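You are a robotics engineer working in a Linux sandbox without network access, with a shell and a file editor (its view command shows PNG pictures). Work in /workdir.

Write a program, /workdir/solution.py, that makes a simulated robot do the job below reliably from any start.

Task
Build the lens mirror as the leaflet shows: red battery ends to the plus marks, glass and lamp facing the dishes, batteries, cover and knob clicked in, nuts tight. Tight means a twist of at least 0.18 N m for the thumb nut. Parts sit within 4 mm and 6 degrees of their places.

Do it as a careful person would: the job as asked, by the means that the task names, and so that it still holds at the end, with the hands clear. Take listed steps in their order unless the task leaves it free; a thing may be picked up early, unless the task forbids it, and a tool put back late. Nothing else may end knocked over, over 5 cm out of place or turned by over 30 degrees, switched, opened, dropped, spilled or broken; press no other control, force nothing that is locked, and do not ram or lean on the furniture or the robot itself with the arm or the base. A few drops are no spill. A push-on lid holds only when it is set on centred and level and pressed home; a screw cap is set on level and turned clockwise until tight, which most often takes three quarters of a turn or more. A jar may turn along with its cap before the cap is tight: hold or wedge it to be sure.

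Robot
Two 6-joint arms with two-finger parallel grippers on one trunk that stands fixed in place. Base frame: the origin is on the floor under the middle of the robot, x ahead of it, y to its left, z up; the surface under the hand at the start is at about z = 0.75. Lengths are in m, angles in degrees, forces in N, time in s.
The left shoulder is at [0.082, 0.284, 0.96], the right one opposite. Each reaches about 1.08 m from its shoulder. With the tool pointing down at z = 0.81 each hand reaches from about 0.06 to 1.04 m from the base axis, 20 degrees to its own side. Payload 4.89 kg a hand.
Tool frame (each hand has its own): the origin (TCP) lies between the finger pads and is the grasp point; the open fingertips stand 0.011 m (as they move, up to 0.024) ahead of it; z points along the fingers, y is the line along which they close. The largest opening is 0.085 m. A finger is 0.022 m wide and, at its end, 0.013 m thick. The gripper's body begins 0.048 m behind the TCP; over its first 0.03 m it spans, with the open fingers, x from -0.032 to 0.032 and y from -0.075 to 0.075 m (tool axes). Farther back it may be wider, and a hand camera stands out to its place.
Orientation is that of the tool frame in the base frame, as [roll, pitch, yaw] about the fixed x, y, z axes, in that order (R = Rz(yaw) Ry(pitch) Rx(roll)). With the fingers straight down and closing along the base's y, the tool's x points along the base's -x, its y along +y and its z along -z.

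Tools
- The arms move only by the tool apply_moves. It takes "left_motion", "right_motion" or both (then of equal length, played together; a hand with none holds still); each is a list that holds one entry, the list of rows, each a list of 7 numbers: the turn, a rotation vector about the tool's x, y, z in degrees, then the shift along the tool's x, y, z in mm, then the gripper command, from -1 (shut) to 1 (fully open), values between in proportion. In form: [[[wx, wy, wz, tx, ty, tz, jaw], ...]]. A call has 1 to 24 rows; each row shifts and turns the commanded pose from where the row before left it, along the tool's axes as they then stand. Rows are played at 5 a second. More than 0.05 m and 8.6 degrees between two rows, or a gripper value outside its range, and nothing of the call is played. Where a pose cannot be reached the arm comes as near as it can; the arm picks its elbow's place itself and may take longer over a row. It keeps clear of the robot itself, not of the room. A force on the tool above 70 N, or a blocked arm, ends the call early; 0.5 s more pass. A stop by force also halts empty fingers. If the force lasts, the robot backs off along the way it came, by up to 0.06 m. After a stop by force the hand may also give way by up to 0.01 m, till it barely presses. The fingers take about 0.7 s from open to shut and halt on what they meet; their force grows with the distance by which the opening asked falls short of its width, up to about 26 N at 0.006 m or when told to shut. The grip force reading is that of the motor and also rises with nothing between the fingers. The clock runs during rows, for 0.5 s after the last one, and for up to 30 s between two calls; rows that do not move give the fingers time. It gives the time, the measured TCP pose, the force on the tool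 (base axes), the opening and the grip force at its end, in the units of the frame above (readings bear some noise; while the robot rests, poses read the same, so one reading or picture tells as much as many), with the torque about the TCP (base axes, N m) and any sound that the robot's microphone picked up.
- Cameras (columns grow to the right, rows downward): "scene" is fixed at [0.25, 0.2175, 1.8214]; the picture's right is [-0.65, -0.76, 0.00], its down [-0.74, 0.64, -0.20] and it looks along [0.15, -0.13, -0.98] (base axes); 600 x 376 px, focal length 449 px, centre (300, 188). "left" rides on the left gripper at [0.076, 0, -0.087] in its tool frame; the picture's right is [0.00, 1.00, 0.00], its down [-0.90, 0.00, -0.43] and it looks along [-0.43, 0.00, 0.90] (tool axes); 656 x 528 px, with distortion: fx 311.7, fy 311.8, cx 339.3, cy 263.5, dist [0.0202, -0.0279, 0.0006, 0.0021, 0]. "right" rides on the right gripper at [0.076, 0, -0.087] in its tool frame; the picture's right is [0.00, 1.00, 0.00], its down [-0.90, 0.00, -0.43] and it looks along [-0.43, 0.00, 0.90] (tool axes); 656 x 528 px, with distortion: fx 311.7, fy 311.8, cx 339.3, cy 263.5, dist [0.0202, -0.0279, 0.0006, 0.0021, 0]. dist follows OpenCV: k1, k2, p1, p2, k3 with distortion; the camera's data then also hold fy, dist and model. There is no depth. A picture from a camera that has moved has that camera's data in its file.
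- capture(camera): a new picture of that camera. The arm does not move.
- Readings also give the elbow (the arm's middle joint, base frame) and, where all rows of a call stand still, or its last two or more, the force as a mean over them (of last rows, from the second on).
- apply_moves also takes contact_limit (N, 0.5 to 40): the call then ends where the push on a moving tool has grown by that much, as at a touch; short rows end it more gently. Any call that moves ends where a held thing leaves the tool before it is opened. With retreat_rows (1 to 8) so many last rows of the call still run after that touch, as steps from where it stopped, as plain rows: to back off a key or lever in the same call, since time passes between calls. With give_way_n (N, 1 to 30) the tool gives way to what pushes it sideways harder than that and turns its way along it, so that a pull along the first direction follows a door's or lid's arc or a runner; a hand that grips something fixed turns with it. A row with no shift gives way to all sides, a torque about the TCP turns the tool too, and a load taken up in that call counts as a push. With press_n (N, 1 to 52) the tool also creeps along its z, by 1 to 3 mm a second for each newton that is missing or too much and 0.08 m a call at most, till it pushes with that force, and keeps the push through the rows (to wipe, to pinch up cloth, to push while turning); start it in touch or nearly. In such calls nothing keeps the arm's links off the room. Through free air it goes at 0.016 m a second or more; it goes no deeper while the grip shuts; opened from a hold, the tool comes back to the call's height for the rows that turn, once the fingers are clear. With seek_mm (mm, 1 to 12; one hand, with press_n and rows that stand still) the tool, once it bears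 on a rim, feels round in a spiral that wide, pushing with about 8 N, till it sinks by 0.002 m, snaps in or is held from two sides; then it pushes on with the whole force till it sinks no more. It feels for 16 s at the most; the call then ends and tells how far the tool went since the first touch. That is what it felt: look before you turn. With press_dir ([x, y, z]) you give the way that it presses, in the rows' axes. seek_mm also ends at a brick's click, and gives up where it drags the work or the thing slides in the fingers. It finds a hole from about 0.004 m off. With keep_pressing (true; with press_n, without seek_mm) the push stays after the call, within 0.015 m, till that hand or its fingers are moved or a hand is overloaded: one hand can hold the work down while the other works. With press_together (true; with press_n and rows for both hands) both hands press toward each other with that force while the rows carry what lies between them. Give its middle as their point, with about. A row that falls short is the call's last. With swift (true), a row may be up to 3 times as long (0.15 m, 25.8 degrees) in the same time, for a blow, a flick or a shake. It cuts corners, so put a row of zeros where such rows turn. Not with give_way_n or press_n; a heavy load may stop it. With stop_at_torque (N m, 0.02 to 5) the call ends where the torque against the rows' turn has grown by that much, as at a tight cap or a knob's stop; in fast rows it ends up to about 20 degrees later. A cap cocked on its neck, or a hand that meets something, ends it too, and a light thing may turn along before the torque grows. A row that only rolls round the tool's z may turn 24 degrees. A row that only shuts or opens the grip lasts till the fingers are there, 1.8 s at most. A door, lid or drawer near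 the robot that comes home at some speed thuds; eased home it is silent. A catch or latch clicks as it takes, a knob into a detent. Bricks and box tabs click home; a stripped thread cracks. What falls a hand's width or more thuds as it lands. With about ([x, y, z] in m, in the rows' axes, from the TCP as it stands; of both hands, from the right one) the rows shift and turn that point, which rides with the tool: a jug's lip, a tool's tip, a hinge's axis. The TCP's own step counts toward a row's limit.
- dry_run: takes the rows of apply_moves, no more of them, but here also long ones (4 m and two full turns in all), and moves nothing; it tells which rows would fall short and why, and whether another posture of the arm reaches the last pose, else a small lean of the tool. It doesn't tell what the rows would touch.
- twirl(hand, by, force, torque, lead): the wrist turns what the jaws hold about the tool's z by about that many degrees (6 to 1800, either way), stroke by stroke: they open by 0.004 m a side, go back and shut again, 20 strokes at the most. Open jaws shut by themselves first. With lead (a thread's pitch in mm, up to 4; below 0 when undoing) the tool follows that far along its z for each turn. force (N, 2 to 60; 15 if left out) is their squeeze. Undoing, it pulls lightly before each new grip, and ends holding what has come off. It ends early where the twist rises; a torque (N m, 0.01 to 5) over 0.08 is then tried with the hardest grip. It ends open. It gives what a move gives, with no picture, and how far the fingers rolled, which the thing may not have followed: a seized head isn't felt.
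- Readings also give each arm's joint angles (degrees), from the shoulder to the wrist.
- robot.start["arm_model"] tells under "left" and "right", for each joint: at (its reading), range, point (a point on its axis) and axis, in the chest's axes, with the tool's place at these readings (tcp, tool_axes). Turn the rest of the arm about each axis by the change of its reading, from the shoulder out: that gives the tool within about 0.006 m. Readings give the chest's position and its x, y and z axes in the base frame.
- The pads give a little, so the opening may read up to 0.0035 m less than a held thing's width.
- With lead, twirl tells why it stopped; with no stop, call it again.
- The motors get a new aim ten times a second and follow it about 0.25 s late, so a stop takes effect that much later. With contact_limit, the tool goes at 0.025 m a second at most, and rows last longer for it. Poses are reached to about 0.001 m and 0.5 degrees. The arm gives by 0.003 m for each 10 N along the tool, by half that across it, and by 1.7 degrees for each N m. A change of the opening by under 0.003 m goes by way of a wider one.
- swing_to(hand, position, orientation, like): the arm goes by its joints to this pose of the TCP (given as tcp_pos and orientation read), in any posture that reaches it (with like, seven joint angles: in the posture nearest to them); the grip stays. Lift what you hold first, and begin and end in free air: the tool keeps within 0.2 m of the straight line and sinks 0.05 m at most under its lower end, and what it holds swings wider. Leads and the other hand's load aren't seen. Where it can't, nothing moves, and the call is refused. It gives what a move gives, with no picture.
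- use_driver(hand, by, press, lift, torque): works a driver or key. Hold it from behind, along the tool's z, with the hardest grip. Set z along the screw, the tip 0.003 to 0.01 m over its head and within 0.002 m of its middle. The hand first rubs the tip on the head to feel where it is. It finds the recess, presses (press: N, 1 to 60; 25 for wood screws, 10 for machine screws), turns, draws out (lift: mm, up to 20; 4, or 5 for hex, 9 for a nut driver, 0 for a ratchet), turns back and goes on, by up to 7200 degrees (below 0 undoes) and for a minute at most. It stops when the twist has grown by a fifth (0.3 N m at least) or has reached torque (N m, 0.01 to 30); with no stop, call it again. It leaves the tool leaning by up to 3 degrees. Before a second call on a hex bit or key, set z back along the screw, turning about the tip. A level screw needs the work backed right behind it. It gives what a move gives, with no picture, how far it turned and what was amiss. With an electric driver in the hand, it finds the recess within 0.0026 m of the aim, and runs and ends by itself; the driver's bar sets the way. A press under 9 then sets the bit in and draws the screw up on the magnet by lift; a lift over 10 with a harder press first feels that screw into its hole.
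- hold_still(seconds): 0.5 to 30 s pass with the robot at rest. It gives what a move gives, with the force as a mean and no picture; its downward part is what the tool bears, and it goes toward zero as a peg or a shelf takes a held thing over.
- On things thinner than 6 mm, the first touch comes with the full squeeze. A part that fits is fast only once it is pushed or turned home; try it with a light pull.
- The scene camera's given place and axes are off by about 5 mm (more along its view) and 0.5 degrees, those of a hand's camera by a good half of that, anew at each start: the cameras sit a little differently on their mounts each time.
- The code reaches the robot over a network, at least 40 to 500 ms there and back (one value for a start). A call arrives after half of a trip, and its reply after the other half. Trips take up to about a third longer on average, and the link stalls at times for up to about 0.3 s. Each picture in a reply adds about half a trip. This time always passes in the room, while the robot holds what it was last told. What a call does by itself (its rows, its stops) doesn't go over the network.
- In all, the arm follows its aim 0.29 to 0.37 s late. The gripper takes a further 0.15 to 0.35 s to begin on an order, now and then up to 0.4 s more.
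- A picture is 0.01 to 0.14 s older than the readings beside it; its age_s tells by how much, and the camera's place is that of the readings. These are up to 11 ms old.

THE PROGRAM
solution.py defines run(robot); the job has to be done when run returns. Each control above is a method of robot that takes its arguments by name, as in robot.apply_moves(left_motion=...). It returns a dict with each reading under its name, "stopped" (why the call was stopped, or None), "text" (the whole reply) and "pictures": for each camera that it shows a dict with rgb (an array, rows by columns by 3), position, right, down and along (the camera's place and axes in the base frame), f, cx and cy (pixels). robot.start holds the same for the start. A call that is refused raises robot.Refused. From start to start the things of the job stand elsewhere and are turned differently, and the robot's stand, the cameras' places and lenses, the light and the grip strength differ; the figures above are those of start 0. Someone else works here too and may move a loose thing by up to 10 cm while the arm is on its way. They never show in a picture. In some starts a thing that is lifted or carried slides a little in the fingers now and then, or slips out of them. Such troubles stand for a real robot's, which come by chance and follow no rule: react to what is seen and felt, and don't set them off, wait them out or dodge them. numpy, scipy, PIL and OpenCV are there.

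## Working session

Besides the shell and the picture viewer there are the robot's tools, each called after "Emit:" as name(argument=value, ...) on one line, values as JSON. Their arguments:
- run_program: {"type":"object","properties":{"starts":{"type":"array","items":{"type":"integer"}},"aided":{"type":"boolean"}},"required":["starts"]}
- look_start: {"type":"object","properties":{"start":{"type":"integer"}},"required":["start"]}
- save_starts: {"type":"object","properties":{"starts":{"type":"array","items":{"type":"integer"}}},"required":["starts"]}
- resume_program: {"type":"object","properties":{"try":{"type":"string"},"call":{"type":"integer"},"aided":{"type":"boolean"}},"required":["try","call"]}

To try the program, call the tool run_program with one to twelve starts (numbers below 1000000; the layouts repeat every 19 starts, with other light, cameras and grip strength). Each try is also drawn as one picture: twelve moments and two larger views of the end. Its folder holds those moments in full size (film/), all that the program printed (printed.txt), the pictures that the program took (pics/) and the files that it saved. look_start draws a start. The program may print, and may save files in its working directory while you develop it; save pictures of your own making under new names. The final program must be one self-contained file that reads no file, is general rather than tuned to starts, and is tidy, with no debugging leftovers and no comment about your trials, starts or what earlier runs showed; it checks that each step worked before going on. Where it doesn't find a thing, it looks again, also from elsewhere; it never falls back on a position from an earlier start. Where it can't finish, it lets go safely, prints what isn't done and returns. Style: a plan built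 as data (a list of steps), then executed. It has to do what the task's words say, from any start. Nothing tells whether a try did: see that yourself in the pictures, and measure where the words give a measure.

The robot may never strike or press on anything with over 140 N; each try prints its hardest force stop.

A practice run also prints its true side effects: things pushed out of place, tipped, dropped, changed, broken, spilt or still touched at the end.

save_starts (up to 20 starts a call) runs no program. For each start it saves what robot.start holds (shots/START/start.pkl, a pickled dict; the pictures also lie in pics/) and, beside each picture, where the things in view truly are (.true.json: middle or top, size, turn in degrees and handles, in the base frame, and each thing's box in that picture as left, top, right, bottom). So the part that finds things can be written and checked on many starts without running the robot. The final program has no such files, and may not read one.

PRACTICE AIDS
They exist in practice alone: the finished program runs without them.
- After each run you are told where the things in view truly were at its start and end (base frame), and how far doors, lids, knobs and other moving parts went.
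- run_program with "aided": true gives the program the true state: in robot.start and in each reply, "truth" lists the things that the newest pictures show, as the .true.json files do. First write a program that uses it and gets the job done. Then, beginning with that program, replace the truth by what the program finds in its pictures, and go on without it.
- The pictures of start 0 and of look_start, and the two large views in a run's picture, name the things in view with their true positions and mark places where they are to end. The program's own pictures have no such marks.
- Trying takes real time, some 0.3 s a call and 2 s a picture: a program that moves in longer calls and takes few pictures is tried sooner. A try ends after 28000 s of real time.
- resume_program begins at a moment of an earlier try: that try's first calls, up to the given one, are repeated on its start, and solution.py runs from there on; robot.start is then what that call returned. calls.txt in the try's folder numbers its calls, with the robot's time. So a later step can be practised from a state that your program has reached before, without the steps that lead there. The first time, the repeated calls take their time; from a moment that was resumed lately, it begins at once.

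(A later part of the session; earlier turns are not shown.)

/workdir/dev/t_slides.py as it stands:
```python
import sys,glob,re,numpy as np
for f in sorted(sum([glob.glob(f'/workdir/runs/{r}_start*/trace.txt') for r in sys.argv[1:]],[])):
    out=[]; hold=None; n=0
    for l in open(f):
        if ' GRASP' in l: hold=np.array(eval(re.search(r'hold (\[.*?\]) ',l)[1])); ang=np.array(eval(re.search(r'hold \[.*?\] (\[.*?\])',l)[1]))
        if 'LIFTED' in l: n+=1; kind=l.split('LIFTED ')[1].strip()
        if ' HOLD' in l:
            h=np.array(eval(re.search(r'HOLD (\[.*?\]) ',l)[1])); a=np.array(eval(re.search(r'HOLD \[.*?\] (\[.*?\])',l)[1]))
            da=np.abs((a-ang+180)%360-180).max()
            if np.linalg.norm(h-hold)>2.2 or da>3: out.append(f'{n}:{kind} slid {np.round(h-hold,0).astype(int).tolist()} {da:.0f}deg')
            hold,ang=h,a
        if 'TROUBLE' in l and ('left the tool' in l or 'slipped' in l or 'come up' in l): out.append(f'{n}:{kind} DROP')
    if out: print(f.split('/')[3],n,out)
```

Emit:
run_program(starts=[8,15,16,1,3,0,7,11], aided=true)

```text
start 8: the program ran to its end; ended at 1822 s after 903 calls; force stops 0; side effects: lm lamp on the floor; picture: runs/014_start8/film.png
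truly, at the start (base frame, m): grooved post middle [0.518, 0.284, 0.853], turned -90.0 degrees; lens dish middle [0.575, -0.246, 0.761], turned -65.0 degrees; grooved post middle [0.518, 0.214, 0.853], turned -90.0 degrees; lens dish middle [0.26, -0.112, 0.758], turned -71.0 degrees; round mirror middle [0.518, -0.183, 0.819], turned -90.0 degrees; lamp bar middle [0.441, -0.306, 0.757], turned -171.0 degrees; battery middle [0.269, 0.138, 0.757], turned 135.0 degrees; battery middle [0.277, 0.31, 0.757], turned 43.0 degrees; battery middle [0.278, -0.035, 0.757], turned 83.0 degrees; thumb nut middle [0.586, 0.096, 0.757], turned 22.0 degrees; thumb nut middle [0.345, 0.19, 0.763], turned -90.0 degrees; battery cover middle [0.451, 0.309, 0.764], turned 108.0 degrees; dimmer knob middle [0.268, -0.267, 0.757], turned -107.0 degrees; mirror leaflet middle [0.772, -0.095, 0.883], turned -105.0 degrees; mirror board middle [0.433, 0.029, 0.766], turned -90.0 degrees; long peg middle [0.543, -0.435, 0.795], turned -90.0 degrees
truly, at the end (base frame, m): grooved post middle [0.419, 0.102, 0.857], turned -90.0 degrees; lens dish middle [0.381, 0.076, 0.786], turned -29.0 degrees; grooved post middle [0.419, -0.043, 0.857], turned 90.0 degrees; lens dish middle [0.38, -0.019, 0.786], turned -80.0 degrees; round mirror middle [0.419, 0.029, 0.859], turned -90.0 degrees; thumb nut middle [0.586, 0.096, 0.757], turned 22.0 degrees; thumb nut middle [0.345, 0.19, 0.763], turned -90.0 degrees; battery cover middle [0.458, 0.029, 0.79], turned 90.0 degrees; dimmer knob middle [0.381, 0.029, 0.792], turned -78.0 degrees; wipes box middle [0.463, 0.53, 0.758], turned -95.0 degrees; lens box middle [0.358, 0.535, 0.759], turned -86.0 degrees; brown mailer right inner wall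 middle [0.396, 0.654, 0.751], turned to -0.0 degrees (shut 90.0, open 0.0); brown mailer right wall top middle [0.396, 0.685, 0.751], turned to -0.0 degrees (shut 90.0, open 0.0); brown mailer right outer wall middle [0.396, 0.717, 0.751], turned to -0.0 degrees (shut 90.0, open 0.0); brown mailer right back ear middle [0.475, 0.728, 0.751], turned to 0.0 degrees (shut 90.0, open 0.0); brown mailer right front ear middle [0.317, 0.728, 0.751], turned to -0.0 degrees (shut 90.0, open 0.0)
truly, parts that move: brown mailer right inner wall turns from 90 (shut) to 0 (open) degrees: -0 at the start, -0 to -0 on the way, -0 at the end; brown mailer right wall top turns from 90 (shut) to 0 (open) degrees: -0 at the start, -0 to -0 on the way, -0 at the end; brown mailer right outer wall turns from 90 (shut) to 0 (open) degrees: -0 at the start, -0 to -0 on the way, -0 at the end; brown mailer right back ear turns from 90 (shut) to 0 (open) degrees: 0 at the start, 0 to 0 on the way, 0 at the end; brown mailer right front ear turns from 90 (shut) to 0 (open) degrees: -0 at the start, -0 to -0 on the way, -0 at the end
done: middle battery
done: left battery
done: right battery
done: battery cover
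done: dimmer knob
done: blue dish
done: green dish
  right post: forced drop
done: right post
  left post: the right hand was stopped on its way (stopped in row 13 (right hand): the held thing left the tool; the commanded pose is now the measured one)
done: left post
done: mirror
  lamp bar: forced drop
  lamp bar: the right hand has no clear way back
  lamp bar: the right hand has no clear way back
  lamp bar: the right hand has no clear way back
  lamp bar: the right hand has no clear way back
  lamp bar: the right hand did not reach its aim
  lamp bar: the right hand did not reach its aim
the right hand did not reach its aim
the right hand did not reach its aim
not done: lamp bar, right nut, left nut

start 15: the program ran to its end; ended at 3374 s after 1470 calls; force stops 0; side effects: none; picture: runs/014_start15/film.png
truly, at the start (base frame, m): grooved post middle [0.518, 0.284, 0.853], turned -90.0 degrees; lens dish middle [0.303, -0.323, 0.758], turned 110.0 degrees; grooved post middle [0.518, 0.214, 0.853], turned -90.0 degrees; lens dish middle [0.263, 0.091, 0.758], turned -30.0 degrees; round mirror middle [0.518, -0.183, 0.819], turned -90.0 degrees; lamp bar middle [0.622, -0.007, 0.757], turned -82.0 degrees; battery middle [0.429, 0.297, 0.763], turned -56.0 degrees; battery middle [0.502, 0.164, 0.763], turned 152.0 degrees; battery middle [0.268, -0.023, 0.757], turned 50.0 degrees; thumb nut middle [0.287, 0.261, 0.757], turned -96.0 degrees; thumb nut middle [0.612, 0.294, 0.757], turned 115.0 degrees; battery cover middle [0.464, 0.419, 0.758], turned -32.0 degrees; dimmer knob middle [0.301, -0.26, 0.762], turned 31.0 degrees; mirror foot middle [0.423, 0.029, 0.775], turned -90.0 degrees; mirror board middle [0.433,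 0.029, 0.766], turned -90.0 degrees; mirror leaflet middle [0.811, 0.084, 0.883], turned -86.0 degrees
truly, at the end (base frame, m): grooved post middle [0.419, -0.043, 0.857], turned 89.0 degrees; lens dish middle [0.382, 0.078, 0.786], turned 158.0 degrees; grooved post middle [0.42, 0.101, 0.857], turned -92.0 degrees; lens dish middle [0.382, -0.019, 0.786], turned -42.0 degrees; round mirror middle [0.42, 0.03, 0.859], turned -90.0 degrees; lamp bar middle [0.417, 0.029, 0.933], turned 90.0 degrees; thumb nut middle [0.421, 0.105, 0.947], turned -148.0 degrees; thumb nut middle [0.419, -0.047, 0.947], turned 36.0 degrees; battery cover middle [0.459, 0.029, 0.79], turned -91.0 degrees; dimmer knob middle [0.382, 0.029, 0.792], turned 56.0 degrees; bottle brush middle [0.428, -0.495, 0.812], turned -90.0 degrees; short peg middle [0.468, -0.54, 0.78], turned -90.0 degrees; long peg middle [0.543, -0.555, 0.795], turned -90.0 degrees; washed cap middle [0.361, -0.555, 0.767], turned -90.0 degrees; long peg middle [0.543, -0.495, 0.795], turned -90.0 degrees; wipes box middle [0.463, 0.53, 0.758], turned -95.0 degrees
truly, parts that move: brown mailer right inner wall turns from 90 (shut) to 0 (open) degrees: -0 at the start, -0 to -0 on the way, -0 at the end; brown mailer right wall top turns from 90 (shut) to 0 (open) degrees: -0 at the start, -0 to -0 on the way, -0 at the end; brown mailer right lid wing turns from 90 (shut) to 0 (open) degrees: 0 at the start, 0 to 0 on the way, 0 at the end
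done: middle battery
done: left battery
done: right battery
done: battery cover
done: dimmer knob
done: blue dish
done: green dish
  right post: forced drop
  right post: the post is no longer where it was
  right post: the fingers have no room at the post
  right post: the fingers have no room at the post
done: right post
done: left post
done: mirror
  lamp bar: forced drop
done: lamp bar
done: right nut
done: left nut
not done: left post

start 16: the program ran to its end; ended at 3080 s after 1546 calls; force stops 0; side effects: none; picture: runs/014_start16/film.png
truly, at the start (base frame, m): grooved post middle [0.618, 0.284, 0.853], turned -90.0 degrees; lens dish middle [0.361, -0.221, 0.758], turned 22.0 degrees; grooved post middle [0.618, 0.214, 0.853], turned -90.0 degrees; lens dish middle [0.686, -0.167, 0.758], turned 143.0 degrees; round mirror middle [0.618, -0.183, 0.819], turned -90.0 degrees; lamp bar middle [0.541, -0.343, 0.757], turned -14.0 degrees; battery middle [0.395, 0.314, 0.761], turned 67.0 degrees; battery middle [0.467, 0.354, 0.76], turned -173.0 degrees; battery middle [0.653, 0.308, 0.763], turned -12.0 degrees; thumb nut middle [0.407, 0.02, 0.763], turned 46.0 degrees; thumb nut middle [0.725, 0.108, 0.757], turned -169.0 degrees; battery cover middle [0.562, 0.232, 0.764], turned -95.0 degrees; dimmer knob middle [0.577, -0.193, 0.763], turned -4.0 degrees; mirror foot middle [0.523, 0.029, 0.775], turned -90.0 degrees; mirror board middle [0.533, 0.029, 0.766], turned -90.0 degrees; long peg middle [0.643, -0.435, 0.795], turned -90.0 degrees
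truly, at the end (base frame, m): grooved post middle [0.52, 0.101, 0.857], turned -90.0 degrees; lens dish middle [0.481, 0.077, 0.786], turned 8.0 degrees; grooved post middle [0.52, -0.043, 0.857], turned 90.0 degrees; lens dish middle [0.482, -0.018, 0.786], turned 165.0 degrees; round mirror middle [0.52, 0.029, 0.859], turned -90.0 degrees; lamp bar middle [0.526, -0.334, 0.765], turned -3.0 degrees; thumb nut middle [0.407, 0.02, 0.763], turned 46.0 degrees; thumb nut middle [0.725, 0.108, 0.757], turned -169.0 degrees; battery cover middle [0.558, 0.029, 0.79], turned -89.0 degrees; dimmer knob middle [0.481, 0.029, 0.792], turned 24.0 degrees; bottle brush middle [0.528, -0.495, 0.812], turned -90.0 degrees; washed cap middle [0.461, -0.555, 0.767], turned -90.0 degrees; washed cap middle [0.461, -0.495, 0.767], turned -90.0 degrees; lens box middle [0.458, 0.535, 0.759], turned -86.0 degrees; washed cap middle [0.461, -0.435, 0.767], turned -90.0 degrees; short peg middle [0.568, -0.54, 0.78], turned -90.0 degrees
truly, parts that move: brown mailer right inner wall turns from 90 (shut) to 0 (open) degrees: -0 at the start, -0 to -0 on the way, -0 at the end
done: middle battery
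done: left battery
  right battery: the fingers met something on their way to the battery
  right battery: the left hand was stopped on its way (stopped in row 15 (left hand): the held thing left the tool; the commanded pose is now the measured one)
done: right battery
  battery cover: the cover did not come up with the fingers
done: battery cover
done: dimmer knob
done: blue dish
done: green dish
  right post: forced drop
done: right post
done: left post
done: mirror
  lamp bar: forced drop
  lamp bar: the lamp bar is no longer where it was
  lamp bar: the lamp bar is no longer where it was
  lamp bar: the lamp bar is no longer where it was
  lamp bar: the lamp bar is no longer where it was
  lamp bar: the lamp bar is no longer where it was
  lamp bar: the lamp bar is no longer where it was
not done: lamp bar, right nut, left nut

start 1: the program ran to its end; ended at 2004 s after 951 calls; force stops 0; side effects: none; picture: runs/014_start1/film.png
truly, at the start (base frame, m): grooved post middle [0.468, 0.284, 0.853], turned -90.0 degrees; lens dish middle [0.252, -0.015, 0.764], turned 136.0 degrees; grooved post middle [0.468, 0.214, 0.853], turned -90.0 degrees; lens dish middle [0.567, -0.114, 0.758], turned 164.0 degrees; round mirror middle [0.468, -0.183, 0.819], turned -90.0 degrees; lamp bar middle [0.405, -0.303, 0.76], turned 6.0 degrees; battery middle [0.373, 0.396, 0.757], turned -94.0 degrees; battery middle [0.281, 0.285, 0.763], turned 98.0 degrees; battery middle [0.594, 0.135, 0.757], turned 167.0 degrees; thumb nut middle [0.216, 0.092, 0.757], turned 126.0 degrees; thumb nut middle [0.262, 0.412, 0.757], turned 157.0 degrees; battery cover middle [0.451, 0.373, 0.762], turned 63.0 degrees; dimmer knob middle [0.505, -0.216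, 0.763], turned 157.0 degrees; mirror leaflet middle [0.742, 0.076, 0.883], turned -81.0 degrees; wipes box middle [0.413, 0.53, 0.758], turned -95.0 degrees; mirror foot middle [0.373, 0.029, 0.775], turned -90.0 degrees
truly, at the end (base frame, m): grooved post middle [0.369, 0.101, 0.857], turned -89.0 degrees; lens dish middle [0.332, 0.076, 0.786], turned 92.0 degrees; grooved post middle [0.369, -0.043, 0.857], turned 90.0 degrees; lamp bar middle [0.238, -0.049, 0.769], turned -35.0 degrees; thumb nut middle [0.216, 0.092, 0.757], turned 126.0 degrees; thumb nut middle [0.262, 0.412, 0.757], turned 157.0 degrees; battery cover middle [0.408, 0.029, 0.79], turned 90.0 degrees; bottle brush middle [0.378, -0.495, 0.812], turned -90.0 degrees; long peg middle [0.493, -0.555, 0.795], turned -90.0 degrees; long peg middle [0.493, -0.495, 0.795], turned -90.0 degrees; short peg middle [0.418, -0.54, 0.78], turned -90.0 degrees; long peg middle [0.493, -0.435, 0.795], turned -90.0 degrees; wipes box middle [0.413, 0.53, 0.758], turned -95.0 degrees; short peg middle [0.418, -0.45, 0.78], turned -90.0 degrees; washed cap middle [0.311, -0.555, 0.767], turned -90.0 degrees; peg board middle [0.403, -0.495, 0.764], turned -90.0 degrees
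truly, parts that move: brown mailer right inner wall turns from 90 (shut) to 0 (open) degrees: -0 at the start, -0 to -0 on the way, -0 at the end; brown mailer right wall top turns from 90 (shut) to 0 (open) degrees: -0 at the start, -0 to -0 on the way, -0 at the end
done: middle battery
done: left battery
done: right battery
done: battery cover
done: dimmer knob
done: blue dish
done: green dish
  right post: forced drop
done: right post
done: left post
done: mirror
  lamp bar: forced drop
  lamp bar: the lamp bar is no longer where it was
  lamp bar: no lamp bar is to be seen
not done: lamp bar, right nut, left nut

start 3: the program ran to its end; ended at 2089 s after 819 calls; force stops 0; side effects: none; picture: runs/014_start3/film.png
truly, at the start (base frame, m): grooved post middle [0.468, 0.284, 0.853], turned -90.0 degrees; lens dish middle [0.228, 0.137, 0.758], turned 62.0 degrees; grooved post middle [0.468, 0.214, 0.853], turned -90.0 degrees; lens dish middle [0.534, -0.134, 0.758], turned -24.0 degrees; round mirror middle [0.468, -0.183, 0.819], turned -90.0 degrees; lamp bar middle [0.344, -0.181, 0.763], turned -66.0 degrees; battery middle [0.42, 0.336, 0.763], turned -47.0 degrees; battery middle [0.488, 0.082, 0.763], turned -124.0 degrees; battery middle [0.402, 0.235, 0.763], turned 81.0 degrees; thumb nut middle [0.238, 0.214, 0.757], turned -159.0 degrees; thumb nut middle [0.56, -0.06, 0.757], turned 68.0 degrees; battery cover middle [0.537, 0.163, 0.762], turned -179.0 degrees; dimmer knob middle [0.248, -0.028, 0.761], turned 154.0 degrees; mirror leaflet middle [0.709, 0.057, 0.883], turned -95.0 degrees; wipes box middle [0.413, 0.53, 0.758], turned -95.0 degrees; mirror foot middle [0.373, 0.029, 0.775], turned -90.0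 degrees
truly, at the end (base frame, m): grooved post middle [0.369, -0.043, 0.857], turned 88.0 degrees; lens dish middle [0.332, 0.078, 0.786], turned 30.0 degrees; grooved post middle [0.371, 0.101, 0.857], turned -92.0 degrees; lens dish middle [0.332, -0.019, 0.786], turned 34.0 degrees; round mirror middle [0.37, 0.028, 0.859], turned -90.0 degrees; lamp bar middle [0.367, 0.029, 0.933], turned -91.0 degrees; thumb nut middle [0.371, 0.105, 0.947], turned 155.0 degrees; thumb nut middle [0.369, -0.047, 0.947], turned 53.0 degrees; battery cover middle [0.409, 0.029, 0.79], turned 89.0 degrees; dimmer knob middle [0.332, 0.029, 0.792], turned 156.0 degrees; bottle brush middle [0.378, -0.495, 0.812], turned -90.0 degrees; long peg middle [0.493, -0.555, 0.795], turned -90.0 degrees; short peg middle [0.418, -0.54, 0.78], turned -90.0 degrees; long peg middle [0.493, -0.495, 0.795], turned -90.0 degrees; long peg middle [0.493, -0.435, 0.795], turned -90.0 degrees; short peg middle [0.418, -0.45, 0.78], turned -90.0 degrees
truly, parts that move: brown mailer right inner wall turns from 90 (shut) to 0 (open) degrees: -0 at the start, -0 to -0 on the way, -0 at the end
done: middle battery
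done: left battery
done: right battery
done: battery cover
done: dimmer knob
done: blue dish
done: green dish
  right post: forced drop
done: right post
done: left post
done: mirror
  lamp bar: forced drop
done: lamp bar
done: right nut
done: left nut
not done: right post

start 0: the program ran to its end; ended at 1908 s after 881 calls; force stops 0; side effects: lm lamp is still touched; picture: runs/014_start0/film.png
truly, at the start (base frame, m): grooved post middle [0.518, 0.284, 0.853], turned -90.0 degrees; lens dish middle [0.368, -0.33, 0.758], turned -101.0 degrees; grooved post middle [0.518, 0.214, 0.853], turned -90.0 degrees; lens dish middle [0.296, 0.026, 0.762], turned 116.0 degrees; round mirror middle [0.518, -0.183, 0.819], turned -90.0 degrees; lamp bar middle [0.481, -0.277, 0.763], turned 91.0 degrees; battery middle [0.447, 0.398, 0.757], turned -158.0 degrees; battery middle [0.31, 0.116, 0.763], turned 71.0 degrees; battery middle [0.517, 0.003, 0.763], turned -171.0 degrees; thumb nut middle [0.616, 0.028, 0.757], turned 40.0 degrees; thumb nut middle [0.478, 0.221, 0.763], turned -144.0 degrees; battery cover middle [0.358, 0.415, 0.758], turned -132.0 degrees; dimmer knob middle [0.44, -0.201, 0.763], turned -171.0 degrees; mirror leaflet middle [0.807, -0.009, 0.883], turned -95.0 degrees; mirror foot middle [0.423, 0.029, 0.775], turned -90.0 degrees; mirror board middle [0.433, 0.029, 0.766], turned -90.0 degrees
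truly, at the end (base frame, m): grooved post middle [0.419, -0.043, 0.857], turned 90.0 degrees; lens dish middle [0.381, 0.077, 0.786], turned -13.0 degrees; grooved post middle [0.419, 0.101, 0.857], turned -90.0 degrees; lens dish middle [0.382, -0.019, 0.786], turned 33.0 degrees; round mirror middle [0.419, 0.029, 0.859], turned -90.0 degrees; lamp bar middle [0.099, -0.062, 0.147], turned 43.0 degrees; thumb nut middle [0.616, 0.028, 0.757], turned 40.0 degrees; thumb nut middle [0.478, 0.221, 0.763], turned -144.0 degrees; battery cover middle [0.458, 0.029, 0.79], turned -90.0 degrees; dimmer knob middle [0.381, 0.029, 0.792], turned -125.0 degrees; bottle brush middle [0.428, -0.495, 0.812], turned -90.0 degrees; short peg middle [0.468, -0.54, 0.78], turned -90.0 degrees; long peg middle [0.543, -0.555, 0.795], turned -90.0 degrees; washed cap middle [0.361, -0.555, 0.767], turned -90.0 degrees; long peg middle [0.543, -0.495, 0.795], turned -90.0 degrees; washed cap middle [0.361, -0.495, 0.767], turned -90.0 degrees
truly, parts that move: brown mailer right inner wall turns from 90 (shut) to 0 (open) degrees: -0 at the start, -0 to -0 on the way, -0 at the end
  middle battery: the battery did not come up with the fingers
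done: middle battery
done: left battery
done: right battery
done: battery cover
done: dimmer knob
done: blue dish
done: green dish
  right post: forced drop
  right post: the post does not keep still in the fingers
done: right post
done: left post
done: mirror
  lamp bar: forced drop
  lamp bar: no lamp bar is to be seen
not done: lamp bar, right nut, left nut

start 7: the program ran to its end; ended at 894 s after 438 calls; force stops 0; side effects: none; picture: runs/014_start7/film.png
truly, at the start (base frame, m): grooved post middle [0.568, 0.134, 0.853], turned -90.0 degrees; lens dish middle [0.329, -0.4, 0.758], turned 12.0 degrees; grooved post middle [0.568, 0.064, 0.853], turned -90.0 degrees; lens dish middle [0.34, -0.194, 0.761], turned -124.0 degrees; round mirror middle [0.568, -0.333, 0.819], turned -90.0 degrees; lamp bar middle [0.476, -0.333, 0.763], turned -90.0 degrees; battery middle [0.419, 0.208, 0.76], turned 7.0 degrees; battery middle [0.606, 0.212, 0.757], turned -108.0 degrees; battery middle [0.49, 0.168, 0.763], turned 35.0 degrees; thumb nut middle [0.441, 0.276, 0.757], turned 133.0 degrees; thumb nut middle [0.319, 0.09, 0.757], turned -122.0 degrees; battery cover middle [0.627, -0.099, 0.763], turned -62.0 degrees; dimmer knob middle [0.328, -0.258, 0.757], turned -100.0 degrees; mirror foot middle [0.473, -0.121, 0.775], turned -90.0 degrees; mirror board middle [0.483, -0.121, 0.766], turned -90.0 degrees; wipes box middle [0.513, 0.38, 0.758], turned -95.0 degrees
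truly, at the end (base frame, m): grooved post middle [0.533, -0.275, 0.765], turned -5.0 degrees; lens dish middle [0.431, -0.073, 0.786], turned 75.0 degrees; grooved post middle [0.568, 0.064, 0.853], turned -90.0 degrees; lens dish middle [0.431, -0.168, 0.786], turned -152.0 degrees; round mirror middle [0.568, -0.333, 0.819], turned -90.0 degrees; lamp bar middle [0.476, -0.333, 0.763], turned -90.0 degrees; thumb nut middle [0.441, 0.276, 0.757], turned 133.0 degrees; thumb nut middle [0.319, 0.09, 0.757], turned -122.0 degrees; battery cover middle [0.508, -0.121, 0.79], turned -90.0 degrees; dimmer knob middle [0.431, -0.121, 0.792], turned -102.0 degrees; bottle brush middle [0.478, -0.645, 0.812], turned -90.0 degrees; washed cap middle [0.411, -0.585, 0.767], turned -90.0 degrees; short peg middle [0.518, -0.6, 0.78], turned -90.0 degrees; washed cap middle [0.411, -0.645, 0.767], turned -90.0 degrees; long peg middle [0.593, -0.585, 0.795], turned -90.0 degrees; washed cap middle [0.411, -0.705, 0.767], turned -90.0 degrees
truly, parts that move: brown mailer right outer wall turns from 90 (shut) to 0 (open) degrees: -0 at the start, -0 to -0 on the way, -0 at the end; brown mailer right wall top turns from 90 (shut) to 0 (open) degrees: -0 at the start, -0 to -0 on the way, -0 at the end; brown mailer right front ear turns from 90 (shut) to 0 (open) degrees: -0 at the start, -0 to -0 on the way, -0 at the end
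done: middle battery
done: left battery
done: right battery
done: battery cover
done: dimmer knob
done: blue dish
done: green dish
  right post: forced drop
  right post: the fingers have no room at the post
  right post: the fingers have no room at the post
  right post: the fingers have no room at the post
  right post: the fingers have no room at the post
  right post: the fingers have no room at the post
  right post: the fingers have no room at the post
not done: right post, left post, mirror, lamp bar, right nut, left nut

start 11: the program ran to its end; ended at 2001 s after 921 calls; force stops 0; side effects: none; picture: runs/014_start11/film.png
truly, at the start (base frame, m): grooved post middle [0.518, 0.234, 0.853], turned -90.0 degrees; lens dish middle [0.396, -0.263, 0.764], turned -16.0 degrees; grooved post middle [0.518, 0.164, 0.853], turned -90.0 degrees; lens dish middle [0.558, -0.072, 0.764], turned 49.0 degrees; round mirror middle [0.518, -0.233, 0.819], turned -90.0 degrees; lamp bar middle [0.459, -0.26, 0.763], turned 83.0 degrees; battery middle [0.253, 0.008, 0.757], turned 53.0 degrees; battery middle [0.328, 0.326, 0.757], turned -112.0 degrees; battery middle [0.269, 0.155, 0.757], turned 175.0 degrees; thumb nut middle [0.535, 0.32, 0.757], turned -138.0 degrees; thumb nut middle [0.314, 0.244, 0.763], turned 94.0 degrees; battery cover middle [0.656, 0.167, 0.758], turned 47.0 degrees; dimmer knob middle [0.566, -0.212, 0.762], turned 8.0 degrees; mirror leaflet middle [0.717, -0.156, 0.883], turned -93.0 degrees; wipes box middle [0.463, 0.48, 0.758], turned -95.0 degrees; mirror foot middle [0.423, -0.021, 0.775], turned -90.0 degrees
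truly, at the end (base frame, m): grooved post middle [0.419, -0.093, 0.857], turned 88.0 degrees; lens dish middle [0.382, 0.028, 0.786], turned 21.0 degrees; grooved post middle [0.42, 0.051, 0.857], turned -92.0 degrees; lens dish middle [0.381, -0.069, 0.786], turned 16.0 degrees; round mirror middle [0.42, -0.021, 0.859], turned -90.0 degrees; lamp bar middle [0.416, -0.02, 0.933], turned 90.0 degrees; thumb nut middle [0.419, -0.097, 0.947], turned 95.0 degrees; thumb nut middle [0.42, 0.055, 0.947], turned 43.0 degrees; battery cover middle [0.459, -0.021, 0.79], turned 90.0 degrees; dimmer knob middle [0.382, -0.021, 0.792], turned 36.0 degrees; bottle brush middle [0.428, -0.545, 0.812], turned -90.0 degrees; short peg middle [0.468, -0.59, 0.78], turned -90.0 degrees; short peg middle [0.468, -0.5, 0.78], turned -90.0 degrees; long peg middle [0.543, -0.545, 0.795], turned -90.0 degrees; long peg middle [0.543, -0.605, 0.795], turned -90.0 degrees; washed cap middle [0.361, -0.545, 0.767], turned -90.0 degrees
truly, parts that move: brown mailer right inner wall turns from 90 (shut) to 0 (open) degrees: -0 at the start, -0 to -0 on the way, -0 at the end
done: middle battery
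done: left battery
done: right battery
done: battery cover
done: dimmer knob
done: blue dish
done: green dish
  right post: forced drop
done: right post
done: left post
done: mirror
  lamp bar: forced drop
done: lamp bar
  right nut: the left hand was stopped on its way (stopped in row 21 (left hand): the held thing left the tool; the commanded pose is now the measured one)
  right nut: the left hand was stopped on its way (stopped in row 9 (left hand): the held thing left the tool; the commanded pose is now the measured one)
done: right nut
done: left nut
the lens mirror is built
```

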